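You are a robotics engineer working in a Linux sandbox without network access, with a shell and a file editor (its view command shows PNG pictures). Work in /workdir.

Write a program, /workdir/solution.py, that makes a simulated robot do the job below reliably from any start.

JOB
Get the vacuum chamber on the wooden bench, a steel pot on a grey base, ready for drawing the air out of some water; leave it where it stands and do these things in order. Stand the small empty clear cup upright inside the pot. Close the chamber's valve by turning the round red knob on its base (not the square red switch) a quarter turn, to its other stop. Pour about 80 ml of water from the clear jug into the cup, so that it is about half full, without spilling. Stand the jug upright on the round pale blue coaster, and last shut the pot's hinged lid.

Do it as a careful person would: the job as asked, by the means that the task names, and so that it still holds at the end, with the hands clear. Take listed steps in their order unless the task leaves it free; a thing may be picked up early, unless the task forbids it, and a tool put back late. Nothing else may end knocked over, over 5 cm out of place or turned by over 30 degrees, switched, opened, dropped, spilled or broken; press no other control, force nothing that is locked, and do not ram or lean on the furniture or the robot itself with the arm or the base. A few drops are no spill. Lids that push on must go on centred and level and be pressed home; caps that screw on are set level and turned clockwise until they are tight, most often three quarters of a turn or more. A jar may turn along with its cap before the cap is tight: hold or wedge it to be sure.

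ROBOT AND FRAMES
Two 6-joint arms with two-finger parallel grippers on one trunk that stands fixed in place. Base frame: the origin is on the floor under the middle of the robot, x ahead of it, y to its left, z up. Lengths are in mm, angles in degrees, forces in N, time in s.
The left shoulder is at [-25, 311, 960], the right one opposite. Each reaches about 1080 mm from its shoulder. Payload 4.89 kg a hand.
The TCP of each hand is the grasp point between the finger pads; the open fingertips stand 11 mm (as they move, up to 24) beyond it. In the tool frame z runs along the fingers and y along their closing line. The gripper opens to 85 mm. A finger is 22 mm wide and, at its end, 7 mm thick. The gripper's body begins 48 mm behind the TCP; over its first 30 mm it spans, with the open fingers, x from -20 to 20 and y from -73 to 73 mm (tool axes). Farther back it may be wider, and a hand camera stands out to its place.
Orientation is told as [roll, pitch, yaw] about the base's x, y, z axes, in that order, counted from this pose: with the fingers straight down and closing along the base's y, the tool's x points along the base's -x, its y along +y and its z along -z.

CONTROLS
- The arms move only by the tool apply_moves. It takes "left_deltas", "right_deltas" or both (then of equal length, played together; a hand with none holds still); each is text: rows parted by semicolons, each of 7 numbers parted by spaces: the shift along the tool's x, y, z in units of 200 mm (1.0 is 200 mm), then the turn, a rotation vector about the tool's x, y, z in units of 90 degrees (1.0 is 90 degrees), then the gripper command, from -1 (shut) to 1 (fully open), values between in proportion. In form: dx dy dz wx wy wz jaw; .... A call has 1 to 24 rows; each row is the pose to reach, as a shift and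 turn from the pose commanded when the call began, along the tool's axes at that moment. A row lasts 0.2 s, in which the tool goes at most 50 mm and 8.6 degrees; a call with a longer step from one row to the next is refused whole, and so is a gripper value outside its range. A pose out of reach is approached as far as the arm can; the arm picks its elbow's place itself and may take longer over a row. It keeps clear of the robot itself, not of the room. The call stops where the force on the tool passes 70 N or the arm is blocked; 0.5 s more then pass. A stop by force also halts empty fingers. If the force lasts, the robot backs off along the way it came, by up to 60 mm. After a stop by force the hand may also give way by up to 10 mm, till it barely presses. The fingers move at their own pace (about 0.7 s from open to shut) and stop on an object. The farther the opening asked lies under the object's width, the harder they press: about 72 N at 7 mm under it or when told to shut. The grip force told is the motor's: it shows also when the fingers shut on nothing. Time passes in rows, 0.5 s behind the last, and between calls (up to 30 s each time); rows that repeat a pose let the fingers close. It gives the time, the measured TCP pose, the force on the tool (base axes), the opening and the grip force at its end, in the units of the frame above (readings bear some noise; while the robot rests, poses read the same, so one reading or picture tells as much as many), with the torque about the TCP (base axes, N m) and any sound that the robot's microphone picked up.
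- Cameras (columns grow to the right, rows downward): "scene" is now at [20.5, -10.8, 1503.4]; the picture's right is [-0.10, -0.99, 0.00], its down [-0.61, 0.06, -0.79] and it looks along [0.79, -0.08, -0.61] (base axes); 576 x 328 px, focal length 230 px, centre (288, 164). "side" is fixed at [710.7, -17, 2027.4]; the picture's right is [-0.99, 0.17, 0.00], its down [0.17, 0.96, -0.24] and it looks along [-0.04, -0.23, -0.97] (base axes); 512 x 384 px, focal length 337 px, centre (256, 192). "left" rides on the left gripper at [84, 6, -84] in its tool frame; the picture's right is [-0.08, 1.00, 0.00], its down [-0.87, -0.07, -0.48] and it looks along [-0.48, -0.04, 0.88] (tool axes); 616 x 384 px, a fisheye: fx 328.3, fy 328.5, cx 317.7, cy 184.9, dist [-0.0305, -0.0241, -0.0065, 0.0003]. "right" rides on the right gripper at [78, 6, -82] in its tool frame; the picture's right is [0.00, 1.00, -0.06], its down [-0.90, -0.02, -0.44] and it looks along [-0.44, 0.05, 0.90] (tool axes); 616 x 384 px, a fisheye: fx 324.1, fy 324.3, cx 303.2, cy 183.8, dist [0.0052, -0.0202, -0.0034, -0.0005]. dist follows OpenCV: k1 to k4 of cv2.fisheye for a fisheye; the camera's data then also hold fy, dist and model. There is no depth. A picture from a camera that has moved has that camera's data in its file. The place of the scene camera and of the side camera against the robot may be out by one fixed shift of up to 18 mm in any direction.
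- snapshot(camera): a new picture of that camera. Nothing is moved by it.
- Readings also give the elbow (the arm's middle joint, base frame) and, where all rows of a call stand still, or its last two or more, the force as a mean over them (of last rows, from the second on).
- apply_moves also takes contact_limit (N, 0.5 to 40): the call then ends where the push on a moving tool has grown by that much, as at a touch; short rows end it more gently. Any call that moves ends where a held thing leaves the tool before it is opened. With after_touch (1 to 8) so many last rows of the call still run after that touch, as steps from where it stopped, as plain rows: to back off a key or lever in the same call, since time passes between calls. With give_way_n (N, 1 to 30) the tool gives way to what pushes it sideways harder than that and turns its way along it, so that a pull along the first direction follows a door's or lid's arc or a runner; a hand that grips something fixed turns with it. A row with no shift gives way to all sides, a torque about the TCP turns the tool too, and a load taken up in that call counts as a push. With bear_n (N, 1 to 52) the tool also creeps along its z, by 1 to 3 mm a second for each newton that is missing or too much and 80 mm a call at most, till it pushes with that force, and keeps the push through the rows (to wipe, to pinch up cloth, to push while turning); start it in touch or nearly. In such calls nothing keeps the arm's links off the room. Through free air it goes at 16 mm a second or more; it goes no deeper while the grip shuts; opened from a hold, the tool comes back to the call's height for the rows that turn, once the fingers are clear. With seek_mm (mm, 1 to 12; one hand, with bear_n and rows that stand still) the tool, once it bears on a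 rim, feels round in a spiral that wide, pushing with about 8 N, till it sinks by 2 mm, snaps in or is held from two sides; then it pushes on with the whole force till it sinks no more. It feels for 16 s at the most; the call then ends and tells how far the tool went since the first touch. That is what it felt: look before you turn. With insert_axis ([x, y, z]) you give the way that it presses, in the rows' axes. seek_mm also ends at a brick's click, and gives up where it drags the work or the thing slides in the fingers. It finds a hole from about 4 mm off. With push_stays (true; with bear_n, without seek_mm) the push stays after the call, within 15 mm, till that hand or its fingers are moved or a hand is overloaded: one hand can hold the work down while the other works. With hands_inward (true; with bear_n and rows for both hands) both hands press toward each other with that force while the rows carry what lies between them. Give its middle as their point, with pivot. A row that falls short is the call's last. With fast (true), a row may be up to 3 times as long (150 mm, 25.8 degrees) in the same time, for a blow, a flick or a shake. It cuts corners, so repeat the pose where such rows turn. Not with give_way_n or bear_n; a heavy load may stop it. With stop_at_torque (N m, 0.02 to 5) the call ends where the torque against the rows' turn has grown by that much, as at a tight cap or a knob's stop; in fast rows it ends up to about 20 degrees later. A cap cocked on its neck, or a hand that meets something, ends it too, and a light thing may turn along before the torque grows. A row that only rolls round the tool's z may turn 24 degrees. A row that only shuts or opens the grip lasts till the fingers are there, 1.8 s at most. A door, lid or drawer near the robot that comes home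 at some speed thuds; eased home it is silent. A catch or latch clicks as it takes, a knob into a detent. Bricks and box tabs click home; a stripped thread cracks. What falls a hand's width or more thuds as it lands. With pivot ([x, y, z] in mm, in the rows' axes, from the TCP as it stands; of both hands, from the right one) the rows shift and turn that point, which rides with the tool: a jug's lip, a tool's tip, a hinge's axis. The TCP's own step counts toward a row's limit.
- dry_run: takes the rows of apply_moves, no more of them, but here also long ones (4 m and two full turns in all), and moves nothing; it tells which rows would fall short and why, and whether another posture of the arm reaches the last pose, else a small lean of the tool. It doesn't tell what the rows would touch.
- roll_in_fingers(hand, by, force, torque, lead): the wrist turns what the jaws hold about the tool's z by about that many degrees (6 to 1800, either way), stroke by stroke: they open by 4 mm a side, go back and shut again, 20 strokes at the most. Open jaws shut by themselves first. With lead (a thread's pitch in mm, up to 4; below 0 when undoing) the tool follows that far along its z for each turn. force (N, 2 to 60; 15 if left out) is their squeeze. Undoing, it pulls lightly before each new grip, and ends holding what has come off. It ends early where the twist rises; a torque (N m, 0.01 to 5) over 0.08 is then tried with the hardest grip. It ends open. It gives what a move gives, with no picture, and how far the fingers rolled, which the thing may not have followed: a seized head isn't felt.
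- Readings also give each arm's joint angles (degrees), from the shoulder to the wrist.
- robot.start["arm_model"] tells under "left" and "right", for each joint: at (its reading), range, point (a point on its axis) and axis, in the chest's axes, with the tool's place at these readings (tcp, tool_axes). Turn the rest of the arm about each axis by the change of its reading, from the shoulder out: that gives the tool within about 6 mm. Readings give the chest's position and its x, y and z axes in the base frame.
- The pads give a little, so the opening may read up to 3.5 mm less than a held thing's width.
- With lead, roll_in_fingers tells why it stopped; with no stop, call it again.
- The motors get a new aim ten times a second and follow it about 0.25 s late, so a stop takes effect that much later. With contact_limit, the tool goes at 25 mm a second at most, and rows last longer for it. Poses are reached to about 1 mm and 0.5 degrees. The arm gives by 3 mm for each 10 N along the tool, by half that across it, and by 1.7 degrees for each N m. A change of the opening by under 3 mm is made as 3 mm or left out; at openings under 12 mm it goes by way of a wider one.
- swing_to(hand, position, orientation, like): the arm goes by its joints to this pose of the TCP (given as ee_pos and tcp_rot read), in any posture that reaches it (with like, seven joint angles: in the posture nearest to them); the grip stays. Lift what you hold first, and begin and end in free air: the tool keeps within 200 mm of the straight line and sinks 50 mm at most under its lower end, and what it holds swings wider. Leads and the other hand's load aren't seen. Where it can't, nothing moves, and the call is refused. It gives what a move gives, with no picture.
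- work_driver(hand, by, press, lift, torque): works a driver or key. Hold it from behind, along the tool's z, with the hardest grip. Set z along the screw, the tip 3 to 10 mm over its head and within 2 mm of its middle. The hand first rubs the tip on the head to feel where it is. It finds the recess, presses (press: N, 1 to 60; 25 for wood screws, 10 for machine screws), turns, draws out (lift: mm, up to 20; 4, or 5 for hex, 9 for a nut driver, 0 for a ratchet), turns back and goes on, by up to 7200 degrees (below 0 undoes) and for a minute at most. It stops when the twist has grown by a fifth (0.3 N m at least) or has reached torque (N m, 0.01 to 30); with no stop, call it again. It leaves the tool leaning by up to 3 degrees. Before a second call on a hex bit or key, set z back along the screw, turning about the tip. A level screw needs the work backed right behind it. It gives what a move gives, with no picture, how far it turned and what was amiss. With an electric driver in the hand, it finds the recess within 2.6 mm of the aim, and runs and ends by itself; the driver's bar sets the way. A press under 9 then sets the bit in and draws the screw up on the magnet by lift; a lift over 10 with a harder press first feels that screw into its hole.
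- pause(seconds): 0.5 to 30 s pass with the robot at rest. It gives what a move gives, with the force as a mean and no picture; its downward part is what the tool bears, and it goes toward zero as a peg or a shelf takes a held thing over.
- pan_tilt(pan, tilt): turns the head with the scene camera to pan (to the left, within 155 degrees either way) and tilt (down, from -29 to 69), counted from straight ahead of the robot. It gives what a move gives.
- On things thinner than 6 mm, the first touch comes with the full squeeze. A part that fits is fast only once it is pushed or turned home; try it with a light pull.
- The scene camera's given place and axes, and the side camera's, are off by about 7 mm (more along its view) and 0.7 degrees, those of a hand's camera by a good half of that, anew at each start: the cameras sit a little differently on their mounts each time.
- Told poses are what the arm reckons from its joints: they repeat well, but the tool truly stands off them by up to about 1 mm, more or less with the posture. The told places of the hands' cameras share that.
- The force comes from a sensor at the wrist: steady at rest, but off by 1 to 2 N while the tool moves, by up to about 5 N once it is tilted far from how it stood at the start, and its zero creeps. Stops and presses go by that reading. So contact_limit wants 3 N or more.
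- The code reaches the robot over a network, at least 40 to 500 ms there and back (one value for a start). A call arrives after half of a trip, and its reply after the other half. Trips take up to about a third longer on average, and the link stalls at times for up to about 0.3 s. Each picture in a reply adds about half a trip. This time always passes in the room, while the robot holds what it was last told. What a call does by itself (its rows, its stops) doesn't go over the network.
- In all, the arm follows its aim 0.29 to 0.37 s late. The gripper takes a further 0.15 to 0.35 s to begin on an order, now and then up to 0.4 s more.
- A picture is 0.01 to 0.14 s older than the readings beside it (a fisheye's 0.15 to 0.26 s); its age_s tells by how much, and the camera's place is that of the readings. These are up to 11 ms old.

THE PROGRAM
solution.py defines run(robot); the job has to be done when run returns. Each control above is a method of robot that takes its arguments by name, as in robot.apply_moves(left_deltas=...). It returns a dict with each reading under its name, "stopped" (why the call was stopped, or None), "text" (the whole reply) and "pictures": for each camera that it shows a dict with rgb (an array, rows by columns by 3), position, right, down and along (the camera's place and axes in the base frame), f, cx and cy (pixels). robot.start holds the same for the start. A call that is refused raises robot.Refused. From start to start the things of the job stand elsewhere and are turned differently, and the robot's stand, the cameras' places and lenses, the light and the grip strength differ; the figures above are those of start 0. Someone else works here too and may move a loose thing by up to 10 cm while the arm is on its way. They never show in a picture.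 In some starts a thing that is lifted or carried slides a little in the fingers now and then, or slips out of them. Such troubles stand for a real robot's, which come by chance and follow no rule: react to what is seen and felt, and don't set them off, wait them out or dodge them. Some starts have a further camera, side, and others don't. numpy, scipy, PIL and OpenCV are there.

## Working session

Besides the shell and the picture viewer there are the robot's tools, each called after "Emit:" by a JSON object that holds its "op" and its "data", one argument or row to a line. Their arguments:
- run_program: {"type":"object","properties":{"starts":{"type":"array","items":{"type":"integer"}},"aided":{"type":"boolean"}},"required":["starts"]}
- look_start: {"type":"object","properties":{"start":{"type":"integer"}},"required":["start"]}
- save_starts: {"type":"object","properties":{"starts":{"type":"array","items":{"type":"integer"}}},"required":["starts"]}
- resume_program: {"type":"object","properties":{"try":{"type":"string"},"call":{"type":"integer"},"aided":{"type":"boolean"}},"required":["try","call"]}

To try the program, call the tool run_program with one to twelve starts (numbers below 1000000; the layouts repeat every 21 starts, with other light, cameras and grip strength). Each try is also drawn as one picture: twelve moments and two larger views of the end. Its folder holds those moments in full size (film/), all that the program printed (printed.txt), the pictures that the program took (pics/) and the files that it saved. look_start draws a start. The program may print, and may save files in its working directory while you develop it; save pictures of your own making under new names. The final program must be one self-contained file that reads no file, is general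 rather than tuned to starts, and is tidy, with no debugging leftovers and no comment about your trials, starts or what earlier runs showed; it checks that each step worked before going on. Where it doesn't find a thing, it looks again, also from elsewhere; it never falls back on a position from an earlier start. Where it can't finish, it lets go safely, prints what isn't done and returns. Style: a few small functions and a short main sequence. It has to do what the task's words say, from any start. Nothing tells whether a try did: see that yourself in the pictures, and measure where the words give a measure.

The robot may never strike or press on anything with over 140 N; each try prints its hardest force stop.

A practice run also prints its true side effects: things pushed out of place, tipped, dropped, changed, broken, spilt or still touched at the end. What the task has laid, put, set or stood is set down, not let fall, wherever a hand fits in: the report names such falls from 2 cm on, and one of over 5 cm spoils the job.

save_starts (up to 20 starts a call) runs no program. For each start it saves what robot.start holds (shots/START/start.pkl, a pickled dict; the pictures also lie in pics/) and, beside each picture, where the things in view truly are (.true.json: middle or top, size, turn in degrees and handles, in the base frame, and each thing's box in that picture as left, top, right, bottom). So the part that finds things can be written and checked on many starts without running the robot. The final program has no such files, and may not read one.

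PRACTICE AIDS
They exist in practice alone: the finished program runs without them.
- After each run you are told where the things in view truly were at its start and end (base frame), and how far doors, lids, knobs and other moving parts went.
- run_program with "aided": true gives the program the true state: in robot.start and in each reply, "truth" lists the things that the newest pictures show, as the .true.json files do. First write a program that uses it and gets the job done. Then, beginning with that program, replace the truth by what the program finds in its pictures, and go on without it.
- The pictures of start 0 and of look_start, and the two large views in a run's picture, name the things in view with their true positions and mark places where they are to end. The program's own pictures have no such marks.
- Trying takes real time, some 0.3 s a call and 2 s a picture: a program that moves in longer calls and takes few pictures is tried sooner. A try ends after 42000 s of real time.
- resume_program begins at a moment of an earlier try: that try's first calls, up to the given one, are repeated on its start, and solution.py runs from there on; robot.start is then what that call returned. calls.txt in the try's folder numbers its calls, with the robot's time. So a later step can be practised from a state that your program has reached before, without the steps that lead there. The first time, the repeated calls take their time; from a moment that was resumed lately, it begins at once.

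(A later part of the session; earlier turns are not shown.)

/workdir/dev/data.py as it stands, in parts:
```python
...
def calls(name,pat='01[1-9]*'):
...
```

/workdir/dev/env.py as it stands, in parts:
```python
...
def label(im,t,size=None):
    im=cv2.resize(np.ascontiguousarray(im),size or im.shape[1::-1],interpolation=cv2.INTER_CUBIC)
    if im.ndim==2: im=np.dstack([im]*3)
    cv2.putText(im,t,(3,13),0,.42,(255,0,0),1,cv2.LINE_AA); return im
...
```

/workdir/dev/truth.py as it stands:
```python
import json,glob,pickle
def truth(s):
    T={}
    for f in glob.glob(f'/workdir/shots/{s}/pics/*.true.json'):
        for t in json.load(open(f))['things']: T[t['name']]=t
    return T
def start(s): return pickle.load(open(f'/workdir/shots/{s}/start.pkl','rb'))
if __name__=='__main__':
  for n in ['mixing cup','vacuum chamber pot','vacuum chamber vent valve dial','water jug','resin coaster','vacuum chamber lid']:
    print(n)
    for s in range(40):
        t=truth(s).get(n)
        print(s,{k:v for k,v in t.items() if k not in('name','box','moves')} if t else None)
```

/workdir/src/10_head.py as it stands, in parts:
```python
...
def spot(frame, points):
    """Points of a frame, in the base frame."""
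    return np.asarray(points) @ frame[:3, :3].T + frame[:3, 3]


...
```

```bash
cd /workdir && cat src/50_steps.py
```

```text
# ---------------------------------------------------------------- the steps

def spot_chamber(bench):
    """Finds the chamber roughly with the head's camera."""
    picture = bench.robot.snapshot(camera='scene')['pictures']['scene']
    for pan, tilt in [(0, 45), (30, 45), (-30, 45), (0, 62), (60, 45), (-60, 45), (0, 30)]:
        bench.chamber = find_chamber(picture)
        if bench.chamber is not None:
            return
        bench.robot.pan_tilt(pan=pan, tilt=tilt)
        picture = bench.robot.snapshot(camera='scene')['pictures']['scene']
    raise Failed('the chamber is nowhere to be seen')


def measure_chamber(bench):
    """Sees the pot's rim with each hand turned several ways. That gives its place and the cameras' errors."""
    rows, seen = [np.c_[np.zeros((6, 3)), np.eye(6) / 8]], [np.zeros(6)]
    for hand, roll in product(bench.hands, (-110, 0, 110)):
        rim, hand.camera_error = spot(bench.chamber, POT_TOP * Z), np.zeros(3)
        outward = bearing(rim - SHOULDER * [1, hand.side, 1])
        views = bench.views([hand], rim, [220, 270], (25, 55), outward + np.arange(-30, 31, 15), [roll])
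        chamber = find_rim(bench.look(*views[0]), bench.chamber) if views else None
        if chamber is not None:
            bench.chamber = chamber
            rows.append(np.hstack([np.eye(3)] + [hand.pose[:3, :3] * (hand is which) for which in bench.hands]))
            seen.append(chamber[:3, 3])
    if len(seen) < 5:
        raise Failed("the pot's rim is not seen well enough")
    middle, *errors = np.linalg.lstsq(np.vstack(rows), np.concatenate(seen), rcond=None)[0].reshape(3, 3)
    bench.chamber[:3, 3] = middle
    for hand, error in zip(bench.hands, errors):
        hand.camera_error = error


def survey(bench):
    spot_chamber(bench)
    measure_chamber(bench)
    bench.locate(bench.jug)


def cup_way(bench, grip, swing):
    """The cup's frames from its stand to just over the pot's floor, with the knuckles in the middle of the pot."""
    here, there = bench.cup.frame, bench.chamber @ turn(Z, swing) @ shift(34 * grip[:3, 2] * [1, 1, 0])
    return np.array([here, shift(190 * Z) @ here, shift(190 * Z) @ there, shift((POT_FLOOR + 18) * Z) @ there])


def plan_cup(bench):
    def way_in(heading, lean):
        return np.array([shift(CUP_GRIP * Z) @ pointing(heading, lean) @ shift(-back * Z) for back in (100, 42, 0)])

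    def cost(hand, heading, lean, swing):
        way, obstacles = way_in(heading, lean), bench.obstacles(hand, but=cup)
        return (strain(hand.side, cup.frame @ way, obstacles, OPEN) + abs(lean) / 40 + abs(swing) / 900
                + strain(hand.side, cup_way(bench, way[-1], swing) @ way[-1], obstacles, cup.release_gap,
                         moved_balls(np.linalg.inv(way[-1]), cup.balls)))

    cup = bench.cup
    options = ranked(cost, bench.hands, COMPASS, (0, 12, -12, 22, -22, 32), (0, 45, -45, 90, -90))
    hand, heading, lean, swing = first(options, 'bring the cup into the pot')
    return hand, way_in(heading, lean), swing


def stand_cup(bench):
    """Brings the cup into the pot, unless it is there already, and sees that it stands upright in it."""
    cup = bench.cup
    if cup.frame is None or np.hypot(*(cup.frame - bench.chamber)[:2, 3]) > POT_RADIUS:
        bench.locate(cup)
        hand, way_in, swing = bench.take(cup, lambda: plan_cup(bench))
        frames = cup_way(bench, way_in[-1], swing)
        hand.carry(frames[1:])
        hand.set_down()
        hand.move(frames[-2] @ hand.grip, stride=20)
    if bench.sight(cup, bench.chamber @ shift(POT_FLOOR * Z), 40, slant=25) is None:
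        raise Failed('the cup is not seen upright in the pot')


def knob_pose(bench, lean, twist, back=0):
    return bench.chamber @ shift(KNOB - 10 * X) @ turn(X, twist) @ pointing(0, lean) @ shift(-(16 + back) * Z)


def close_valve(bench):
    """Turns the knob anticlockwise, stroke by stroke, until its stop is felt."""
    def cost(hand, lean, middle):
        way = [knob_pose(bench, lean, middle + twist, back) for twist, back in [(0, 90), (0, 0), (20, 0), (-20, 0)]]
        return strain(hand.side, way, bench.obstacles(hand), 30) + abs(lean - 30) / 200 + abs(middle) / 50

    hand, lean, middle = first(ranked(cost, bench.hands, (15, 20, 25, 30, 35, 40, 50), (0, 10, -10)), 'reach the knob')
    bench.travel(hand, knob_pose(bench, lean, middle, 90))
    for back in (90, 60, 120):
        hand.move(knob_pose(bench, lean, middle, back))
        chamber = find_knob(hand.picture(), bench.chamber)
        if chamber is not None:
            break
    else:
        raise Failed('the knob is not seen')
    bench.chamber, hand.gap = chamber, 30
    hand.move(knob_pose(bench, lean, middle, 30), stride=15)
    if hand.move(knob_pose(bench, lean, middle), stride=4, contact_limit=7):
        raise Failed('the fingers met something on their way to the knob')
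    for _ in range(5):
        hand.move(*[knob_pose(bench, lean, middle + twist) for twist in (0, 10, 20)])
        hand.set_gap(16)
        if not hand.holds():
            raise Failed('the fingers missed the knob')
        start = hand.pose
        stiff = hand.move(*[knob_pose(bench, lean, middle + twist) for twist in range(15, -21, -5)],
                          swivel=2.1, stop_at_torque=0.25)
        bench.knob_turned += np.degrees(np.arccos(np.clip(start[:3, 1] @ hand.pose[:3, 1], -1, 1)))
        if stiff and bench.knob_turned > 85:
            break
        hand.set_gap(30)
    else:
        raise Failed("the knob's stop is not felt")
    axle = bench.chamber @ shift(KNOB)
    hand.set_gap(19)
    hand.move(axle @ turn(X, -4) @ np.linalg.inv(axle) @ hand.pose, swivel=1)
    hand.set_gap(30)
    hand.move(hand.pose @ shift(-40 * Z), knob_pose(bench, lean, middle, 90), stride=25)


def jug_way_in(stations, heading, lean):
    """The tool's poses in the jug's frame, from a look at its rim to the grip."""
    view = shift(JUG_TOP * Z) @ pointing(0, min(lean, 20)) @ shift(-CAMERA - 190 * SIGHT)
    return turn(Z, heading) @ [view, *[shift([-far, 0, high]) @ pointing(0, lean) for far, high in stations]]


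def jug_strain(bench, hand, way_in, frames):
    """The strain of gripping the jug where the frames begin, and of carrying it through them."""
    obstacles, load = bench.obstacles(hand, but=bench.jug), moved_balls(np.linalg.inv(way_in[-1]), bench.jug.balls)
    gripping = strain(hand.side, frames[0] @ way_in, obstacles, OPEN)
    if gripping == np.inf:
        return gripping
    length = between(frames[1:] @ way_in[1], frames[:-1] @ way_in[1]).sum()
    return gripping + strain(hand.side, frames @ way_in[-1], obstacles, OPEN, load) + length / 1500


def tilted_jug(bench, heading, tilt):
    """The jug with its lip over the cup, as low as the pot's rim allows."""
    frame = bench.cup.frame @ turn(Z, heading) @ shift(-LIP_SHORT * X)
    to_rim = POT_RADIUS + (frame - bench.chamber)[:3, 3] @ frame[:3, 0]
    height = POT_TOP - POT_FLOOR + 26 + to_rim / np.tan(np.radians(tilt))
    return frame @ shift(height * Z) @ turn(Y, tilt) @ shift(-LIP)


def peeking_jug(bench, grip, heading):
    """The jug tilted sideways and held so that the camera of the hand that holds it sees past it into the cup."""
    side = np.sign(grip[1, 2])
    in_sight = spot(grip, CAMERA + PEEK * [1, -side, 1])
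    aim = turn(Z, heading + 60 * side) @ turn(Y, CARRY_TILT) @ turn(Z, -bearing(in_sight - spot(grip, CAMERA)))
    return bench.cup.frame @ shift(45 * Z) @ aim @ shift(-in_sight)


def low_way(stand, goal, angle):
    """The jug's frames from its stand to the goal's place, while it turns by the angle."""
    return np.array([shift((goal - stand)[:3, 3] * part) @ stand @ turn(Z, angle * part) for part in np.linspace(0, 1, 13)])


def jug_way(bench, stand, entry, heading):
    """The jug's frames from a stand to the pot. It goes low and upright to the chamber's side, comes in tilted with
    its spout at the entry angle, and swings round the cup to the heading."""
    stand_here = np.linalg.inv(bench.chamber) @ stand
    beside = bench.chamber @ shift(BESIDE * [1, np.sign(stand_here[1, 3]), 1])
    low = shift(30 * Z) @ low_way(stand, beside, wrapped(entry - bearing(stand_here[:, 0])))
    high = shift(40 * Z) @ [tilted_jug(bench, swing, CARRY_TILT) for swing in np.linspace(entry, heading, 7)]
    aside = (spot(low[-1], 85 * Z) - spot(high[0], 85 * Z)) * [1, 1, 0]
    return np.array([stand, shift(14 * Z) @ stand, *low, shift(aside) @ high[0], *high, shift(-40 * Z) @ high[-1]])


def way_from_pot(bench, hand, way_in, course):
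    """The jug's frames from the pot onto the coaster, or back to its stand if the grip doesn't allow that."""
    def frames(facing):
        return jug_way(bench, bench.coaster.frame @ shift(COASTER_TOP * Z) @ turn(Z, facing), *course)

    options = ranked(lambda facing: jug_strain(bench, hand, way_in, frames(facing)), range(0, 360, 10))
    return (frames(*options[0]) if options else jug_way(bench, bench.jug.frame, *course))[::-1]


def pour_plans(bench, stand):
    """Each plan is a hand, its way in, and the jug's course: its entry angle and its heading."""
    def course(heading, late):
        return heading - late * wrapped(heading + bearing(bench.chamber[:, 0]) - bearing(stand[:, 0])), heading

    def cost(grip, heading, late):
        hand, way_in = grips[grip]
        frames = [*jug_way(bench, stand, *course(heading, late)), peeking_jug(bench, way_in[-1], heading),
                  *[tilted_jug(bench, heading, tilt) for tilt in np.linspace(CARRY_TILT, LAST_TILT, 4)]]
        return jug_strain(bench, hand, way_in, np.array(frames))

    grips = [(hand, jug_way_in(THROUGH_LOOP, side, 70)) for hand in bench.hands for side in (90, -90)]
    grips = [grip for grip in grips if jug_strain(bench, *grip, stand[None]) < np.inf]
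    for grip, heading, late in ranked(cost, range(len(grips)), range(-110, 111, 10), (0, 0.5, 1)):
        yield *grips[grip], course(heading, late)


def moving_plans(bench, place, angles):
    """Each plan is a hand, its way in from above, and the jug's frames to the place, turning by one of the angles."""
    def frames(angle):
        way = low_way(bench.jug.frame, place, angle)
        return np.array([way[0], *shift(24 * Z) @ way, shift(14 * Z) @ way[-1], way[-1]])

    def cost(hand, heading, lean, angle):
        return jug_strain(bench, hand, jug_way_in(FROM_ABOVE, heading, lean), frames(angle)) + abs(lean) / 50

    for hand, heading, lean, angle in ranked(cost, bench.hands, (0, 30, -30, 180, 150, -150), (0, 15, -15), angles):
        yield hand, jug_way_in(FROM_ABOVE, heading, lean), frames(angle)


def turning_plans(bench):
    """Plans that turn the jug, on the spot if that will do, so that a hand can take it for pouring."""
    jug = bench.jug.frame
    places = [low_way(jug, bench.chamber @ shift(stand), 0)[-1] for stand in JUG_STANDS]
    places = sorted((place for place in places if between(place, bench.coaster.frame) > 105), key=partial(between, jug))
    for place, leeway, angle in product([jug, *places], (12, 5), sorted(range(-180, 181, 10), key=abs)):
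        if all(any(pour_plans(bench, place @ turn(Z, angle + error))) for error in (-leeway, leeway)):
            yield from moving_plans(bench, place, [angle])


def move_jug(bench, plans):
    hand, _, frames = bench.take(bench.jug, lambda: first(plans(), 'move the jug'))
    hand.carry(bench.jug.frame @ np.linalg.inv(frames[0]) @ frames[1:-1])
    hand.set_down()
    bench.locate(bench.jug)


def fill_cup(bench, hand, heading):
    """Looks into the cup and tips the jug a little farther, in turns, until the cup holds enough."""
    def tip(*tilts, swivel):
        hand.move(*[tilted_jug(bench, heading, tilt) @ hand.grip for tilt in tilts], stride=7, swivel=swivel)

    while True:
        hand.move(peeking_jug(bench, hand.grip, heading) @ hand.grip, stride=7, swivel=3)
        hand.check_load()
        missing = WANTED_ML - water_in_cup(hand.picture(), bench.cup.frame)
        tip(CARRY_TILT, swivel=3)
        if missing < 6:
            return
        if bench.tilt > LAST_TILT + 8:
            raise Failed(f'{missing:.0f} ml are still missing with the jug tipped all the way')
        bench.tilt += min(3, missing / ML_PER_DEGREE)
        tip(*np.linspace(CARRY_TILT, bench.tilt, 5), swivel=1.5)
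        bench.robot.pause(seconds=2.5)
        tip(*np.linspace(bench.tilt, CARRY_TILT, 5), swivel=2)


def pour_water(bench):
    """Fills the cup half, and brings the jug to the coaster in the same grip."""
    jug = bench.jug
    if bench.filled:
        return
    for thing in (bench.coaster, jug):
        bench.locate(thing)
    if not any(pour_plans(bench, jug.frame)):
        move_jug(bench, lambda: turning_plans(bench))
    hand, way_in, course = bench.take(jug, lambda: first(pour_plans(bench, jug.frame), 'pour from the jug'))
    there, back = jug_way(bench, jug.frame, *course), way_from_pot(bench, hand, way_in, course)
    hand.carry(there[1:])
    fill_cup(bench, hand, heading=course[1])
    bench.filled = True
    hand.carry(back[1:-1])
    hand.set_down()


def stand_jug(bench):
    """Sees that the jug stands on the coaster, and sets it there if it doesn't."""
    def goal():
        return bench.coaster.frame @ shift(COASTER_TOP * Z)

    bench.locate(bench.jug)
    for _ in range(3):
        if between(bench.jug.frame, goal()) < 14 and bench.jug.frame[2, 3] > goal()[2, 3] - 4:
            return
        bench.sight(bench.coaster, bench.coaster.frame, NEAR)
        move_jug(bench, lambda: moving_plans(bench, goal(), range(-90, 91, 30)))
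    raise Failed('the jug does not stay on the coaster')


def shut_lid(bench):
    """Hooks the fingertips behind the lid's top edge, leads it down, and presses it home by its handle."""
    def arc(heading, lean, on_lid, on_tool, openings):
        places = [spot(shift(HINGE) @ turn(Y, opening), on_lid) for opening in openings]
        return [bench.chamber @ shift(place) @ pointing(heading, lean) @ shift(-np.array(on_tool)) for place in places]

    def leading(*aim):
        way = arc(*aim, LID_EDGE, [11, 0, 24], range(106, 9, -6))
        return [shift(45 * Z) @ way[0], *way, way[-1] @ shift(-55 * Z)]

    def cost(hand, heading, lean):
        return strain(hand.side, leading(heading, lean), bench.obstacles(hand, 'lid'), 14) + abs(heading) / 50 + lean / 100

    hand, *aim = first(ranked(cost, bench.hands, (0, 15, -15, 30, -30), (25, 35, 45)), 'reach the lid')
    above, behind, *down = leading(*aim)
    over, shut, beyond = arc(*aim, LID_HANDLE, [0, 0, 28.5], (16, 0, -4))
    hand.gap = 14
    bench.travel(hand, above)
    if hand.move(behind, stride=5, contact_limit=6):
        raise Failed('the fingers met something on their way behind the lid')
    hand.move(*down, over, stride=10)
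    for force in (8, 20, 40):
        if hand.move(beyond, stride=2.5, contact_limit=force) and between(hand.pose, shut) < 4:
            return
    raise Failed('the lid is not felt lying on the rim')


def attempt(bench, step, tries=4):
    """Does a step, beginning anew with clear hands after a mishap. Tells whether it was done."""
    for failures in range(tries):
        try:
            if failures:
                bench.clear_hands()
            step(bench)
            return True
        except (Failed, bench.robot.Refused) as mishap:
            print(f'{step.__name__}: {mishap}')
    return False


def run(robot):
    bench = Bench(robot)
    steps = [survey, stand_cup, close_valve, pour_water, stand_jug, shut_lid]
    while steps and attempt(bench, steps[0]):
        steps.pop(0)
    attempt(bench, Bench.clear_hands)
    print('Not done: ' + ', '.join(step.__name__.replace('_', ' ') for step in steps) if steps else 'All done.')
```

```bash
cd /workdir && cat src/30_sight.py
```

```text
# ---------------------------------------------------------------- sight

def lens(picture, angle):
    """How far from the picture's centre, in focal lengths, a ray at this angle to the camera's axis falls."""
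    if picture.get('model') == 'fisheye':
        return angle * np.polyval([*picture['dist'][::-1], 1], angle ** 2)
    return np.tan(angle)


def project(picture, points):
    x, y, z = ((points - picture['position']) @ picture[axis] for axis in ('right', 'down', 'along'))
    aside = np.hypot(x, y) + 1e-9
    scale = lens(picture, np.minimum(np.arctan2(aside, z), 1.35)) / aside
    return np.stack([picture['cx'] - 0.5 + picture['f'] * x * scale,
                     picture['cy'] - 0.5 + picture.get('fy', picture['f']) * y * scale], -1)


def on_plane(picture, pixels, height):
    """Where the pixels' rays meet the level plane at this height."""
    flat = (pixels + 0.5 - [picture['cx'], picture['cy']]) / [picture['f'], picture.get('fy', picture['f'])]
    angles, aside = np.linspace(0, 1.3, 400), np.linalg.norm(flat, axis=-1, keepdims=True) + 1e-9
    slope = np.tan(np.interp(aside, lens(picture, angles), angles)) / aside
    rays = flat * slope @ np.array([picture['right'], picture['down']]) + picture['along']
    return picture['position'] + rays * (height - picture['position'][2]) / rays[..., 2:]


def colours(picture, pixels):
    """The logarithms of red, green and blue at a grid of pixels; NaN outside the picture."""
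    if 'log' not in picture:
        picture['log'] = cv2.GaussianBlur(np.log(picture['rgb'] + np.float32(12)), (0, 0), 0.6)
    return cv2.remap(picture['log'], np.float32(pixels), None, cv2.INTER_LINEAR, borderValue=[np.nan] * 3)


@dataclass
class Outline:
    """A level loop on a thing, and how it shows: at which offsets outward of it a tone is high and low."""
    points: np.ndarray
    tone: tuple
    clear: float
    high: tuple
    low: tuple

    def distance(self, picture, frame):
        return np.linalg.norm(spot(frame, self.points[0] * Z) - picture['position'])

    def contrast(self, tone_at):
        high, low = ([tone_at(offset) for offset in offsets] for offsets in (self.high, self.low))
        return np.nan_to_num(np.min(high, axis=0) - np.max(low, axis=0)) / self.clear

    def across(self, picture, frame, offsets):
        """The loop's pixels, their outward directions, and the contrast at these offsets from each of them."""
        def tone_at(more):
            return colours(picture, pixels[:, None] + (offsets + more)[:, None] * outward[:, None]) @ self.tone

        pixels = project(picture, spot(frame, self.points))
        zoom = max(1, 200 / self.distance(picture, frame))
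        outward = unit(np.roll(pixels, -1, 0) - np.roll(pixels, 1, 0))[:, ::-1] * [-zoom, zoom]
        return pixels, outward, self.contrast(tone_at)

    def match(self, picture, frame, play=0.4):
        """How well the picture shows each point of the loop at this frame: 1 at best."""
        return np.clip(self.across(picture, frame, np.linspace(-play, play, 5))[2].max(1), -0.3, 1)

    def candidates(self, picture, frame, reach, count=6):
        """The frames within reach, on the same level, where the picture is most like the loop's round part."""
        def tone_at(more):
            i, j = np.rint(margin + way * (radius / cell + more)).astype(int)
            return plan[i:i + size, j:j + size]

        radius = np.median(np.hypot(*self.points[:, :2].T))
        cell = 1.2 * self.distance(picture, frame) / picture['f']
        margin, size = int(radius / cell) + 8, 2 * int(reach / cell) + 1
        ticks = (np.arange(size + 2 * margin) - size // 2 - margin) * cell
        grid = np.stack(np.meshgrid(ticks, ticks, self.points[:1, 2], indexing='ij'), -1)[:, :, 0]
        plan, score = colours(picture, project(picture, spot(frame, grid))) @ np.float32(self.tone), 0
        for way in circle(1, 0, 48)[:, :2]:
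            score += np.clip(self.contrast(tone_at), -0.5, 1.2)
        peaks = np.argwhere((score == maximum_filter(score, 21)) & (score > 0))
        peaks = sorted(peaks, key=lambda peak: -score[tuple(peak)])[:count]
        return [frame @ shift([*(peak - size // 2) * cell, 0]) for peak in peaks]

    def fit(self, picture, frame, leeway, spans=(10, 6, 4, 2)):
        """Moves the frame until the loop lies on its picture. leeway: its likely shifts and turns, by its own axes."""
        def moved(change):
            return frame @ shift(middle + change[:3] * leeway[:3]) @ turn(change[3:] * leeway[3:], 1) @ shift(-middle)

        def misfit(change):
            off = ((project(picture, spot(moved(change), self.points)) - pixels) * outward).sum(1) / (outward ** 2).sum(1)
            return np.r_[(off - offsets[contrast.argmax(1)]) * np.clip(contrast.max(1), 0, 1), change]

        middle, change = self.points[0] * Z, np.zeros(6)
        for span in spans:
            offsets = np.linspace(-span, span, 41)
            pixels, outward, contrast = self.across(picture, moved(change), offsets)
            change = least_squares(misfit, change, loss='cauchy', f_scale=span / 4).x
        return moved(change)

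    def find(self, picture, frame, reach, leeway, angles=(0,), needed=0.55):
        """The frame near this one at which the loop shows best, if it shows well enough anywhere."""
        def match(frame):
            return self.match(picture, frame).mean()

        frames = [self.fit(picture, max((place @ turn(Z, angle) for angle in angles),
                                        key=lambda turned: self.match(picture, turned, 2).mean()), leeway)
                  for place in (self.candidates(picture, frame, reach) if reach else [frame])]
        return max((frame for frame in frames if match(frame) > needed), key=match, default=None)


SPOUT = 11.2 * np.exp(-(np.fft.fftfreq(72, 1 / 360) / 19.5) ** 2)
POT_RIM = Outline(circle(76.3, 149.6), (0, 1, 0), 0.25, high=(1.6,), low=(-1.6,))
CUP_RIM = Outline(circle(33.2, CUP_TOP), (-0.2, 0, 1), 0.12, high=(-1.6,), low=(1.6, 3.5))
JUG_RIM = Outline(circle(38.9 + SPOUT, JUG_TOP), (0.5, 0.5, 0), 0.15, high=(-3, 3), low=(0,))
COASTER_EDGE = Outline(circle(45.4, COASTER_TOP), (-0.5, 0, 1), 0.2, high=(-4, -1.6), low=(1.6, 4))


def red_spots(picture, height):
    """The middles of the red patches in the picture, taken to lie at this height, and the patches' widths."""
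    redness = cv2.GaussianBlur(np.log(picture['rgb'] + 25.0) @ [1, -1.7, 0.7], (0, 0), 0.8)
    _, _, sizes, middles = cv2.connectedComponentsWithStats(np.uint8(redness > np.median(redness) + 0.22))
    places = on_plane(picture, middles[1:], height)
    return zip(places, np.sqrt(sizes[1:, 4]) * np.linalg.norm(places - picture['position'], axis=1) / picture['f'])


def find_chamber(picture):
    """Looks for two red spots, as far apart as knob and switch, with a pale gauge between and a grey body behind."""
    def likeness(frame):
        gauge, base, rim, bench = colours(picture, project(picture, spot(frame, [
            circle(4, 25, 12) - 112 * X, circle(88, 50, 12), circle(55, POT_TOP, 12),
            np.linspace([-150, -100, 0], [-150, 100, 0], 12)])))
        greyer = (np.median(bench, axis=0) - np.r_[base, rim]) @ [1, 0, -1]
        return np.nan_to_num(np.clip(greyer / 0.25, 0, 1).mean() * np.clip((gauge.mean() - base.mean()) / 0.1, 0.5, 1))

    spots = [place for place, width in red_spots(picture, USUAL_BENCH + KNOB[2]) if 6 < width < 40]
    frames = [shift(knob) @ turn(Z, bearing(switch - knob) - bearing(SWITCH - KNOB)) @ shift(-KNOB)
              for knob, switch in product(spots, spots) if 118 < np.linalg.norm(switch - knob) < 156]
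    return max((frame for frame in frames if likeness(frame) > 0.75), key=likeness, default=None)


def find_knob(picture, chamber):
    """The chamber's frame, turned so that the knob lies where it is seen."""
    patch = KNOB + 4.3 * X
    for place, width in red_spots(picture, chamber[2, 3] + KNOB[2]):
        turned = chamber @ turn(Z, bearing(spot(np.linalg.inv(chamber), place)) - bearing(patch))
        if 14 < width < 30 and np.linalg.norm(spot(turned, patch) - place) < 7 and turned[:, 0] @ chamber[:, 0] > 0.97:
            return turned
    return None


def find_rim(picture, chamber):
    for height in (0, 12, -12, 25, -25):
        if (frame := POT_RIM.find(picture, chamber @ shift(height * Z), 90, [30, 30, 30, 0, 0, 0], needed=0.8)) is not None:
            return frame
    return None


def find_cup(picture, frame, reach):
    return CUP_RIM.find(picture, frame, reach, [20, 20, 0, 0, 0, 0], needed=0.62)


def find_coaster(picture, frame, reach):
    return COASTER_EDGE.find(picture, frame, reach, [20, 20, 0, 0, 0, 0])


def find_jug(picture, frame, reach):
    """From near by, the spout must be seen as well, as it tells where the handle is."""
    if not reach:
        return JUG_RIM.find(picture, frame, 0, [3, 3, 1, 0, 0, 0.5], needed=0.45)
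    frame = JUG_RIM.find(picture, frame, reach, [20, 20, 3, 0, 0, 20], range(0, 360, 10))
    if frame is None or reach > NEAR or JUG_RIM.match(picture, frame)[SPOUT > 3].mean() > 0.75:
        return frame
    return None


def water_in_cup(picture, cup):
    """The millilitres in the cup, by the height at which the water's blue-green edge lies on its wall."""
    cup = CUP_RIM.fit(picture, cup, [5, 5, 0, 0, 0, 0], spans=(5, 3, 2))
    levels = np.arange(1.5, 68, 0.5)
    radii = np.interp(levels, [1.5, CUP_TOP], [23.4, 30.8])
    far_side = spot(cup, circle(1, 0)) @ unit(cup[:3, 3] - picture['position'])
    edges = [Outline(circle(radius - 0.8, level), (-1, 0.6, 0.4), 0.05, high=(0,), low=(4,)) for radius, level in zip(radii, levels)]
    scores = [edge.across(picture, cup, np.zeros(1))[2][far_side > far_side.mean()].mean() for edge in edges]
    return np.pi * (radii[:np.argmax(scores)] ** 2).sum() * 0.5 / 1000 if max(scores) > 0.8 else 0.0
```

```bash
cd /workdir && cat dev/log.py dev/lowlook.py dev/mock.py dev/mk.sh dev/lg.sh dev/ih.py dev/data.py dev/sub.py dev/env.py; ls; ls runs | tail -20
```

```text
# ================= development logging
import pickle, sys, traceback, time
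DEV = dict(T={}, pics=[], t=0)
def true_frames():
    T = DEV['T']
    if 'mixing cup' not in T: return {}
    z = T['vacuum chamber pot']['top'][2] - 56; a = T['vacuum chamber pot']['yaw'] + 90
    fr = lambda p, dz, a: shift([p[0], p[1], p[2] - dz]) @ turn(Z, a)
    return dict(chamber=fr(T['vacuum chamber pot']['top'], 56, a), cup=fr(T['mixing cup']['centre'], 35, a),
                jug=fr(T['water jug']['centre'], 84, T['water jug']['yaw'] + 180) @ shift(19.2*X), coaster=fr(T['resin coaster']['centre'], 4, a))
class Spy:
    def __init__(s, robot):
        s.r, s.start, s.Refused, s.was = robot, robot.start, robot.Refused, {}; s.note(robot.start); s.f = open('log.txt', 'w'); s.n = 0
    def note(s, rep):
        out = ''
        for t in rep.get('truth', []):
            DEV['T'][t['name']] = t
            if t['name'] in ('mixing cup', 'water jug', 'resin coaster', 'vacuum chamber vent valve dial', 'vacuum chamber lid'):
                v = t['now'] if 'now' in t else ([int(x) for x in t['centre']], t['yaw'], t.get('tilt'))
                if s.was.get(t['name']) != v: out += f" {t['name'].split()[-1]}={v}"
                s.was[t['name']] = v
        return out
    def __getattr__(s, name):
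        def call(**k):
            t0 = time.time(); rep = getattr(s.r, name)(**k); ch = s.note(rep); s.n += 1
            st = [f.name for f in traceback.extract_stack() if f.name not in ('call', 'move', 'attempt', '<lambda>')]; st = '>'.join(st[len(st) - st[::-1].index('run'):])
            h = 'left' if 'left_deltas' in k else 'right' if 'right_deltas' in k else None; DEV['t'] = rep.get('time', DEV['t'])
            line = f"{s.n} t={DEV['t']} ({time.time() - t0:.0f}s) {st} {name if not h else h[0]} { {a: b for a, b in k.items() if 'deltas' not in a} or ''}"
            if h: line += f" {rep[h + '_ee_pos']} {rep[h + '_tcp_rot']} F{rep[h + '_force']} gap {rep[h + '_finger_gap']}/{rep[h + '_grasp_force']}"
            if name == 'pause': line += f" {rep.get('left_mean force')} {rep.get('right_mean force')}"
            extra = {a: str(v)[:90] for a, v in rep.items() if not a.startswith(('left_', 'right_', 'chest', 'head', 'left joints', 'right joints')) and a not in ('text', 'time', 'stopped', 'truth', 'pictures')}
            print(line, (extra or '') if name != 'snapshot' else f"pic{len(DEV['pics'])}", ch, file=s.f, flush=True)
            if name == 'snapshot':
                hands = {x.name: x.pose for x in DEV['bench'].hands}
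                DEV['pics'].append({**rep['pictures'][k['camera']], 'cam': k['camera'], 'tag': st, 'true': true_frames(), 'truth': dict(DEV['T']), 'pose': hands, 'errors': {x.name: x.camera_error for x in DEV['bench'].hands}})
            return rep
        return call
def stub(n):
    def f(p, g, reach):
        F = true_frames()[n]
        if n != 'jug': F[:3, :3] = g[:3, :3]
        return F if between(F, g) < reach and DEV['T'][{'cup': 'mixing cup', 'jug': 'water jug', 'coaster': 'resin coaster'}[n]].get('tilt', 0) < 10 else None
    return f
def spied(name, f):
    def g(picture, *a):
        t0 = time.time(); r = f(picture, *a); DEV['pics'][-1].setdefault('calls', []).append((name, a, r))
        v = r if np.ndim(r) < 2 else np.r_[r[:3, 3], bearing(r[:, 0])]
        O = dict(cup=CUP_RIM, jug=JUG_RIM, coaster=COASTER_EDGE, rim=POT_RIM).get(name.split('_')[-1])
        if O and np.ndim(r) == 2: v = np.r_[v, round(100 * O.match(picture, r).mean())]
        print('   ', name, None if v is None else np.round(v, 1).tolist(), f'{time.time() - t0:.1f}s', file=DEV['spy'].f, flush=True); return r
    return g
_run, _init = run, Bench.__init__
def _spy_init(self, robot): _init(self, robot); DEV['bench'] = self
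Bench.__init__ = _spy_init
def run(robot):
    G = globals()
    for n in ('find_cup', 'find_jug', 'find_coaster', 'find_chamber', 'find_rim', 'find_knob', 'water_in_cup'): G[n] = spied(n, G[n])
    DEV['spy'] = Spy(robot)
    try: _run(DEV['spy'])
    finally: pickle.dump(DEV['pics'], open('pics.pkl', 'wb')); print('camera errors', [h.camera_error.round(1).tolist() for h in DEV['bench'].hands])
_spied = spied
def spied(name, f):
    g = _spied(name, f)
    def h(p, *a):
        r = g(p, *a)
        return a[0] if name == 'find_jug' and not a[1] and p['position'][2] < a[0][2, 3] + 190 else r
    return h
"""Kinematic stand-in for the robot: checks the planner on all layouts."""
import sys,time; sys.path.insert(0,'/workdir/dev')
from truth import truth,start
import glob
for f in sorted(glob.glob('/workdir/src/[1245]*.py')): exec(compile(open(f).read(),f,'exec'))
def frames(s):
    T=truth(s); z=T['mixing cup']['foot_top_z'][0]; a=T['vacuum chamber pot']['yaw']+90
    fr=lambda p,a: shift([p[0],p[1],z])@turn(Z,a)
    return dict(chamber=fr(T['vacuum chamber pot']['top'],a),cup=fr(T['mixing cup']['centre'],a),jug=fr(T['water jug']['centre'],T['water jug']['yaw']+180)@shift(19.2*X),coaster=fr(T['resin coaster']['centre'],a))
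class Robot:
    class Refused(Exception): pass
    def __init__(s,n):
        s.start=start(n); s.r=dict(s.start); s.t=0; s.P={h:Hand(s,h,1).pose for h in('left','right')}; s.held=None; s.worst=(99,'')
    def apply_moves(s,**k):
        h='left' if 'left_deltas' in k else 'right'; rows=np.array([r.split() for r in k[h+'_deltas'].split(';')],float); P0=s.P[h]
        D=shift(rows[-1,:3]*200); D[:3,:3]=Rotation.from_rotvec(rows[-1,3:6]*90,degrees=True).as_matrix(); P=s.P[h]=P0@D
        if k.get('contact_limit')==8: P=s.P[h]=sys._getframe(2).f_locals['shut']
        gap=(rows[-1,6]+1)*42.5; s.t+=.2*len(rows)+.9; fn=sys._getframe(2).f_code.co_name; g={60:65,16:20.5,0:17}.get(round(gap))
        name={60:'cup',0:'jug'}.get(round(gap))
        if name and not s.held: s.held=(h,name,np.linalg.inv(P)@W[name])
        if s.held and s.held[0]==h:
            if name: W[name]=P@s.held[2]
            else: W[s.held[1]][2,3]=W['chamber'][2,3]; s.held=None
        if fn=='travel':
            L=sys._getframe(2).f_locals; way=sys._getframe(1).f_locals['part']; b=robot_balls(L['hand'].side,joints_for(L['hand'].side,way),gap)
            c=[(d(b[...,:3])-b[...,3]).min() for d in L['obstacles']]; s.worst=min(s.worst,(round(min(c)),f'{np.argmin(c)} {sys._getframe(3).f_code.co_name}'))
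        s.r={**s.r,h+'_ee_pos':P[:3,3].copy(),h+'_tcp_rot':Rotation.from_matrix(P[:3,:3]*[-1,1,-1]).as_euler('xyz',degrees=True),h+'_finger_gap':g or gap,h+'_grasp_force':30 if g else 0,h+'_mean force':[0,0,-9*(g==17)],
             'stopped':'touch' if 'stop_at_torque' in k or (fn=='set_down' and 'contact_limit' in k) or k.get('contact_limit')==8 else None}
        return s.r
    def pause(s,seconds): s.t+=seconds; return s.r
    def snapshot(s,camera): s.t+=1; return {'pictures':{camera:{'position':np.zeros(3)}}}
def finder(n):
    def f(p,g,reach):
        F=W[n].copy(); F[2,3]=g[2,3] if n!='jug' else W['chamber'][2,3]+8*(between(W['jug'],W['coaster'])<40)
        if n!='jug': F[:3,:3]=g[:3,:3]
        return F if between(F,g)<(reach or 8) else None
    return f
find_cup,find_jug,find_coaster=map(finder,('cup','jug','coaster'))
find_chamber=lambda p:W['chamber'].copy(); find_rim=lambda p,r:W['chamber'].copy(); find_held_jug=lambda p,f:f; find_knob=lambda p,c:c
def fill_cup(b,h,heading): g=h.grip; LOG.append('=> %s%s h %d turned %d moved %d peek %d'%(h.name[0],'+-'[int(g[1,2]<0)],heading,bearing((np.linalg.inv(J0)@h.way_back[-1])[:,0]),between(J0,h.way_back[-1]),between(h.pose,peeking_jug(b,g,heading)@g)))
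_ranked=ranked
def ranked(cost,*ch):
    r=_ranked(cost,*ch); fn=sys._getframe(1).f_code.co_name
    if fn=='pour_plans' and sys._getframe(2).f_code.co_name=='first': LOG.append('late %s (%.1f/%d)'%(r[0][2],cost(*r[0]),len(r)) if r else 'NONE')
    elif not r and fn not in('routes','pour_plans','moving_plans') and sys._getframe(2).f_code.co_name!='pourings': LOG.append('no '+fn+'<'+sys._getframe(2).f_code.co_name)
    return r
attempt.__defaults__=(1,)
if __name__=='__main__':
  for s in eval(sys.argv[1]):
    W=frames(s%21); LOG=[]; r=Robot(s%21); t=time.time(); rng=np.random.default_rng(s)
    if s>=100:
        A,B=frames(rng.integers(21)),frames(rng.choice([6,11,12,15]) if s%3==0 else rng.integers(21)); C=shift([*rng.uniform(-60,60,2),0])@B['chamber']@turn(Z,rng.uniform(-8,8)); C[0,3]=np.clip(C[0,3],360,850)
        W={k:C@np.linalg.inv(A['chamber'])@F for k,F in A.items()}; W['jug']=W['jug']@turn(Z,rng.uniform(0,360)); LOG.append(f'pot@{C[:2,3].round()}/{bearing(C[:,0]):.0f}')
    if 21<=s<100 or s>=100 and s%4==0:
        n=rng.choice(['cup','jug','jug','coaster'])
        while 1:
            F=shift(spot(turn(Z,rng.uniform(0,360)),rng.uniform(50,100)*X))@W[n]@turn(Z,rng.uniform(-30,30)*(n=='jug')); l=(np.linalg.inv(W['chamber'])@F)[:3,3]
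            if l[0]>-120 and abs(l[1])>150+30*(n=='jug') and (n=='cup' or between(F,W['jug' if n=='coaster' else 'coaster'])>105): break
        W[n]=F; LOG.append(f'{n}@{l[:2].round()}')
    print=lambda *a:LOG.extend(a); J0=W['jug'].copy()
    try: run(r)
    except Failed as e: LOG.append('FAILED '+str(e))
    del print; LOG=list(dict.fromkeys(LOG))
    print(s,'t',round(r.t),'cpu',round(time.time()-t),r.worst,*LOG,flush=True)
#!/bin/bash
cd /workdir; (python3 dev/mock.py "range($1,$2,2)" > dev/o1.txt 2>&1 &  python3 dev/mock.py "range($1+1,$2,2)" > dev/o2.txt 2>&1; wait); sort -n dev/o1.txt dev/o2.txt | sed 's/ All done.//; s/plan_c://g; s/pour_p://g'| cut -c1-330
#!/bin/bash
# lg.sh run from to
awk -v a=$2 -v b=$3 '/^[0-9]/{n=$1} n>=a+0 && n<=b+0' runs/$1/log.txt | grep -v " snapshot .*pic[0-9]* *$" | sed "s/'stopped in row \([0-9]*\) ([a-z]* hand)': /STOP\1 /; s/the force on the tool changed by as much as was asked[^}]*/touch/; s/{'camera': //; s/'contact_limit': /cl/; s/ ([0-9]*s)//; s/\.[0-9]\([],]\)/\1/g; s/, /,/g; s/pour_water>//; s/  */ /g" | cut -c1-${4:-200} | head -${5:-60}
"""true place of the TCP in the jug's frame, from the log"""
from env import *
import re
for run in sys.argv[1:]:
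    out=[]
    for l in open(f'/workdir/runs/{run}/log.txt'):
        m=re.match(r'(\d+) t=(\S+) \S+ (\S+) ([lr]) .*?(\[.*?\]) (\[.*?\]) F\[.*?\] gap (\S+)/(\S+) .*jug=(\(.*?\))',l)
        if m and float(m[8])>8:
            T=shift(eval(m[5])); T[:3,:3]=Rotation.from_euler('xyz',eval(m[6]),degrees=True).as_matrix()*[-1,1,-1]
            c,yaw,tilt=eval(m[9]); p=spot(np.linalg.inv(T),np.array(c,float))
            if 'grasp' in m[3] or not out: p0=p; out.append('\n')
            out.append(f"{m[1]}{m[3].split('>')[-1][0]}:{m[7]}({p[0]-p0[0]:.0f},{p[1]-p0[1]:.0f},{p[2]-p0[2]:.0f})")
    print(run,' '.join(out))
import pickle,glob,sys
sys.path.insert(0,'/workdir/dev')
from mont import mont
def calls(name,pat='01[1-9]*'):
    for d in sorted(glob.glob('/workdir/runs/'+pat)):
        try: P=pickle.load(open(d+'/pics.pkl','rb'))
        except FileNotFoundError: continue
        for i,p in enumerate(P):
            if d.split('/')[-1]<'013' and 'jug' in p['true']: p['true']['jug'][:3,3]-=3.3*p['true']['jug'][:3,0]
            for n,a,r in p.get('calls',[]):
                if n==name: p['id']=f"{d.split('/')[-1].replace('_start','/')}:{i}"; yield p,a,r
def sub(f,*pairs):
    s=open(f).read()
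    for a,b in pairs:
        assert a in s,(f,a); s=s.replace(a,b)
    open(f,'w').write(s)
def swap(f,a,b,new):
    s=open(f).read(); i=s.index(a); j=s.index(b,i) if b else len(s)
    open(f,'w').write(s[:i]+new+s[j:])
import sys,glob,time; sys.path.insert(0,'/workdir/dev')
from data import *
for f in sorted(glob.glob('/workdir/src/[123]*.py')): exec(compile(open(f).read(),f,'exec'))
np.set_printoptions(suppress=True,linewidth=200,precision=2)
def crop(p,P,mm,im=None):
    c=project(p,P); r=int(mm*p['f']/np.linalg.norm(P-p['position']))
    return cv2.getRectSubPix(p['rgb'] if im is None else im,(2*r,2*r),tuple(map(float,c)))
def label(im,t,size=None):
    im=cv2.resize(np.ascontiguousarray(im),size or im.shape[1::-1],interpolation=cv2.INTER_CUBIC)
    if im.ndim==2: im=np.dstack([im]*3)
    cv2.putText(im,t,(3,13),0,.42,(255,0,0),1,cv2.LINE_AA); return im
from truth import truth,start
def frames(s):
    T=truth(s); z=T['mixing cup']['foot_top_z'][0]; a=T['vacuum chamber pot']['yaw']+90
    fr=lambda p,a: shift([p[0],p[1],z])@turn(Z,a)
    return dict(chamber=fr(T['vacuum chamber pot']['top'],a),cup=fr(T['mixing cup']['centre'],a),jug=fr(T['water jug']['centre'],T['water jug']['yaw']+180)@shift(19.2*X),coaster=fr(T['resin coaster']['centre'],a))
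dev
pics
runs
shots
solution.py
src
src_handle_v1
src_watcher_v2
start0
013_start18
013_start22
013_start29
013_start33
014_start1
014_start11
014_start14
015_start14
015_start18
016_start16
016_start18
017_start16
017_start18
017_start4
018_start0
018_start14
018_start16
018_start18
018_start2
018_start29
```

```bash
cd /workdir && ls runs/018_start2 runs/018_start2/film | head -40; cat runs/018_start2/printed.txt; dev/lg.sh 018_start2 85 150 190 90
```

```text
runs/018_start2:
calls.txt
film
film.png
log.txt
pics
pics.pkl
printed.txt
solution.py

runs/018_start2/film:
00_0s.png
01_22s.png
02_41s.png
03_69s.png
04_96s.png
05_125s.png
06_151s.png
07_193s.png
08_246s.png
09_304s.png
10_359s.png
11_441s.png
All done.
camera errors [[-1.0, 2.6, -0.0], [-1.8, -4.0, 2.0]]
85 t=212.3 take>approach r {cl6} [626,297,1010] [0,-45,55] F[-0,2,-0] gap 85.2/0.1 
86 t=215.6 take>approach r {cl6} [606,273,952] [-0,-69,56] F[0,4,-0] gap 85.2/0.1 
 find_jug None 0.0s
88 t=218.2 take>approach r {cl6} [628,305,940] [0,-70,55] F[-0,4,-1] gap 85.2/0.0 
 find_jug None 0.0s
90 t=220.8 take>approach r {cl6} [651,338,924] [0,-70,56] F[0,4,-1] gap 85.2/0.0 
91 t=222.8 take>grasp>set_gap r [651,338,924] [0,-70,56] F[0,4,-1] gap 83.2/45.5 
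92 t=227.5 carry r {cl18} [700,289,952] [0,-70,34] F[0,2,-11] gap 83.2/44.7 jug=([693,308,915],123,0)
93 t=232.2 carry r {cl18} [756,233,975] [19,-68,-6] F[0,2,-12] gap 83.2/45.3 jug=([756,257,941],99,7)
94 t=236.9 carry r {cl18} [760,216,1072] [67,-47,-48] F[0,2,-11] gap 82.0/39.8 jug=([758,256,1053],96,37)
95 t=241.4 carry r {cl18} [740,144,1093] [71,-41,-50] F[-0,3,-11] gap 82.0/40.2 jug=([737,186,1079],96,44)
96 t=245.9 carry r {cl18} [724,93,1054] [71,-41,-51] F[-0,3,-12] gap 82.0/39.9 jug=([723,135,1039],95,44)
97 t=249.4 fill_cup r [690,98,1108] [32,-29,-4] F[-0,2,-9] gap 82.0/40.1 jug=([665,127,1085],99,45)
 water_in_cup 0.0 0.0s
99 t=253.1 fill_cup>tip r [724,92,1054] [70,-41,-49] F[-0,2,-10] gap 82.0/39.8 jug=([722,134,1039],95,44)
100 t=254.9 fill_cup>tip r [724,91,1047] [75,-36,-53] F[-0,3,-12] gap 81.6/37.9 jug=([723,136,1037],92,50)
101 t=258.0 fill_cup pause {'seconds': 2.5} [0.08,-0.79,-0.28] [0.06,3,-11.85] 
102 t=259.5 fill_cup>tip r [724,93,1054] [71,-41,-50] F[0,2,-11] gap 81.6/37.5 jug=([723,136,1039],93,44)
103 t=263.0 fill_cup r [691,99,1108] [32,-28,-4] F[-0,1,-9] gap 81.6/37.7 jug=([667,128,1084],98,45)
104 t=263.0 fill_cup>picture snapshot 'right'} pic23 jug=([667,128,1085],98,45)
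 water_in_cup 0.0 0.0s
105 t=266.9 fill_cup>tip r [723,92,1054] [71,-42,-50] F[-0,3,-12] gap 81.6/37.7 jug=([723,134,1039],93,43)
106 t=269.0 fill_cup>tip r [725,91,1046] [76,-33,-54] F[-0,3,-11] gap 81.6/37.8 jug=([724,136,1037],92,53)
107 t=272.0 fill_cup pause {'seconds': 2.5} [-0.02,-0,-0.39] [0.28,3.31,-11.53] jug=([724,136,1038],92,53)
108 t=273.7 fill_cup>tip r [724,92,1054] [71,-41,-51] F[-0,3,-11] gap 81.6/37.4 jug=([723,135,1039],93,44)
109 t=277.2 fill_cup r [691,99,1108] [32,-28,-3] F[-0,2,-9] gap 81.6/37.6 jug=([667,128,1084],98,45)
 water_in_cup 0.0 0.0s
111 t=281.1 fill_cup>tip r [724,92,1054] [71,-42,-50] F[-0,2,-11] gap 80.8/34.9 jug=([724,136,1037],89,44)
112 t=283.6 fill_cup>tip r [724,90,1044] [78,-30,-54] F[-0,3,-11] gap 80.8/44.4 jug=([724,137,1037],86,56)
113 t=286.7 fill_cup pause {'seconds': 2.5} [-0.06,-0.87,-0.61] [-0.46,3.86,-11.68] 
114 t=288.8 fill_cup>tip r [724,93,1054] [71,-41,-50] F[-0,3,-12] gap 80.8/44.4 jug=([724,137,1038],89,45)
115 t=292.3 fill_cup r [692,99,1108] [32,-28,-4] F[-0,2,-9] gap 80.4/42.0 jug=([668,132,1080],93,47)
 water_in_cup 0.0 0.0s
117 t=296.0 fill_cup>tip r [723,91,1054] [70,-41,-50] F[-0,3,-12] gap 80.4/42.6 jug=([726,138,1036],86,45)
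118 t=298.9 fill_cup>tip r [726,90,1042] [79,-28,-55] F[0,3,-11] gap 80.4/42.2 jug=([728,139,1037],81,60)
119 t=302.0 fill_cup pause {'seconds': 2.5} [0.03,-0.88,-0.78] [-0.01,3.79,-11.65] 
120 t=304.3 fill_cup>tip r [724,92,1054] [71,-41,-50] F[-0,3,-12] gap 80.4/42.1 jug=([727,139,1037],86,46)
121 t=307.8 fill_cup r [690,99,1108] [31,-29,-3] F[-0,2,-10] gap 80.4/42.5 jug=([667,131,1079],93,46)
 water_in_cup 0.0 0.0s
123 t=311.5 fill_cup>tip r [724,92,1054] [70,-41,-50] F[-0,3,-11] gap 80.4/41.6 jug=([731,140,1036],84,46)
124 t=314.8 fill_cup>tip r [725,89,1041] [80,-25,-56] F[0,3,-11] gap 80.4/42.0 jug=([733,139,1038],76,64)
125 t=317.9 fill_cup pause {'seconds': 2.5} [-0.04,-0.84,-0.86] [-0.16,3,-11.53] 
126 t=320.6 fill_cup>tip r [724,92,1055] [71,-41,-51] F[0,3,-12] gap 80.4/41.6 jug=([732,140,1037],85,46)
127 t=324.1 fill_cup r [691,100,1108] [31,-29,-3] F[-0,2,-9] gap 80.4/41.4 jug=([671,134,1077],92,43)
 water_in_cup 0.0 0.0s
129 t=327.9 fill_cup>tip r [723,92,1053] [70,-41,-50] F[-0,3,-11] gap 80.4/41.7 jug=([731,139,1035],84,46)
130 t=331.6 fill_cup>tip r [726,88,1040] [82,-22,-56] F[-0,3,-11] gap 80.4/41.8 jug=([733,139,1040],74,67)
131 t=334.6 fill_cup pause {'seconds': 2.5} [0.06,-0.74,-0] [0.01,3,-11.67] 
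132 t=337.6 fill_cup>tip r [723,92,1054] [71,-41,-50] F[0,3,-11] gap 80.4/41.2 jug=([731,139,1037],85,46)
133 t=341.1 fill_cup r [691,99,1108] [31,-29,-4] F[-0,2,-9] gap 80.4/41.6 jug=([671,133,1077],91,43)
 water_in_cup 41.7 0.0s
135 t=344.7 fill_cup>tip r [724,92,1053] [70,-41,-50] F[-0,3,-11] gap 80.4/41.8 jug=([732,140,1036],84,46)
136 t=348.8 fill_cup>tip r [726,87,1039] [83,-20,-56] F[-0,4,-10] gap 80.4/41.4 jug=([733,138,1041],72,69)
137 t=351.9 fill_cup pause {'seconds': 2.5} [0.03,-0.83,-0.89] [-0.21,4.58,-10.58] 
138 t=355.0 fill_cup>tip r [724,92,1054] [71,-41,-50] F[-0,3,-11] gap 80.4/40.9 jug=([732,140,1037],85,46)
139 t=358.7 fill_cup r [690,100,1108] [31,-28,-3] F[-0,2,-8] gap 80.4/41.8 jug=([670,134,1077],91,43)
140 t=358.7 fill_cup>picture snapshot 'right'} pic29 jug=([670,134,1077],91,44)
 water_in_cup 80.9 0.0s
141 t=362.3 fill_cup>tip r [725,92,1054] [71,-42,-50] F[-0,3,-10] gap 80.4/41.5 jug=([733,139,1036],85,45)
142 t=367.0 carry r {cl18} [740,149,1094] [72,-41,-51] F[-0,3,-10] gap 80.4/41.6 jug=([749,196,1077],85,46)
143 t=371.8 carry r {cl18} [759,219,1061] [64,-50,-46] F[-0,3,-11] gap 80.4/41.3 jug=([768,263,1037],87,36)
144 t=376.5 carry r {cl18} [756,234,964] [11,-69,0] F[-0,2,-11] gap 80.4/41.9 jug=([769,259,921],89,5)
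145 t=381.0 carry r {cl18} [710,188,944] [-0,-69,12] F[-0,2,-10] gap 80.0/41.3 jug=([723,210,899],89,1)
146 t=383.2 set_down r {cl13} [710,188,940] [-2,-70,13] F[-0,2,-7] gap 80.0/41.6 {STOP8 'touch} jug=([723,210,895],89,0)
147 t=384.5 set_down>release>set_gap r [710,187,940] [-1,-69,12] F[-0,1,-7] gap 85.2/0.1 jug=([722,211,895],90,0)
148 t=388.4 set_down>release r [655,176,958] [-0,-70,12] F[-0,2,-4] gap 85.2/0.0 
149 t=392.8 stand_jug>locate>sight>look>travel>travel r [769,-223,1226] [-12,-42,1] F[-0,0,-4] gap 85.2/0.0 
150 t=396.1 stand_jug>locate>sight>look>travel>travel r [384,-516,1339] [0,-0,-40] F[-1,0,-0] gap 85.2/0.0 
```

View /workdir/start0/pics/000_scene.png

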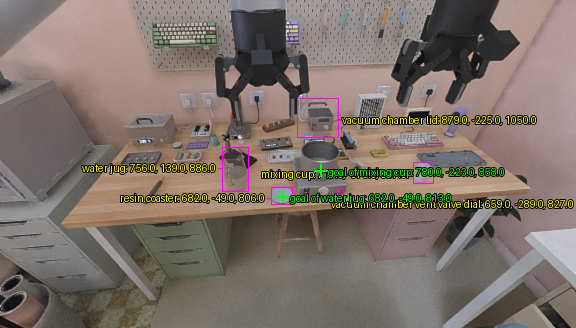

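```bash
cd /workdir/dev && cat mont.py && cat > g1.py <<'EOF'
from env import *
ims=[]
for p,a,r in calls('find_jug','018*'):
    if a[1]==0 and p['position'][2]<a[0][2,3]+190:
        J=p['true']['jug']; l=spot(np.linalg.inv(J),p['position'])
        if np.hypot(*l[:2])>170: ims.append(label(p['rgb'],p['id']+str(l.round())))
print(len(ims))
from PIL import Image
Image.fromarray(np.vstack([np.hstack(ims[i:i+2]) for i in (0,2,4)])).save('/workdir/pics/low.png')
EOF
python3 g1.py
```

```text
import sys,pickle,cv2,numpy as np
def mont(ims,cols,out,size=None):
    size=size or ims[0].shape[1::-1]
    ims=[cv2.resize(np.ascontiguousarray(i),size,interpolation=cv2.INTER_CUBIC) for i in ims]
    ims=[np.dstack([i]*3) if i.ndim==2 else i for i in ims]
    while len(ims)%cols: ims.append(ims[0]*0)
    cv2.imwrite(out,np.vstack([np.hstack(ims[i:i+cols]) for i in range(0,len(ims),cols)])[...,::-1])
if __name__=='__main__':
    P=pickle.load(open(sys.argv[1]+'/pics.pkl','rb'))
    idx=[int(a) for a in sys.argv[3:]] or range(len(P))
    cols=int(sys.argv[2]); w=min(1232,1848//cols)
    mont([P[i]['rgb'] for i in idx],cols,'/workdir/dev/a.png',(w,w*384//616))
6
```

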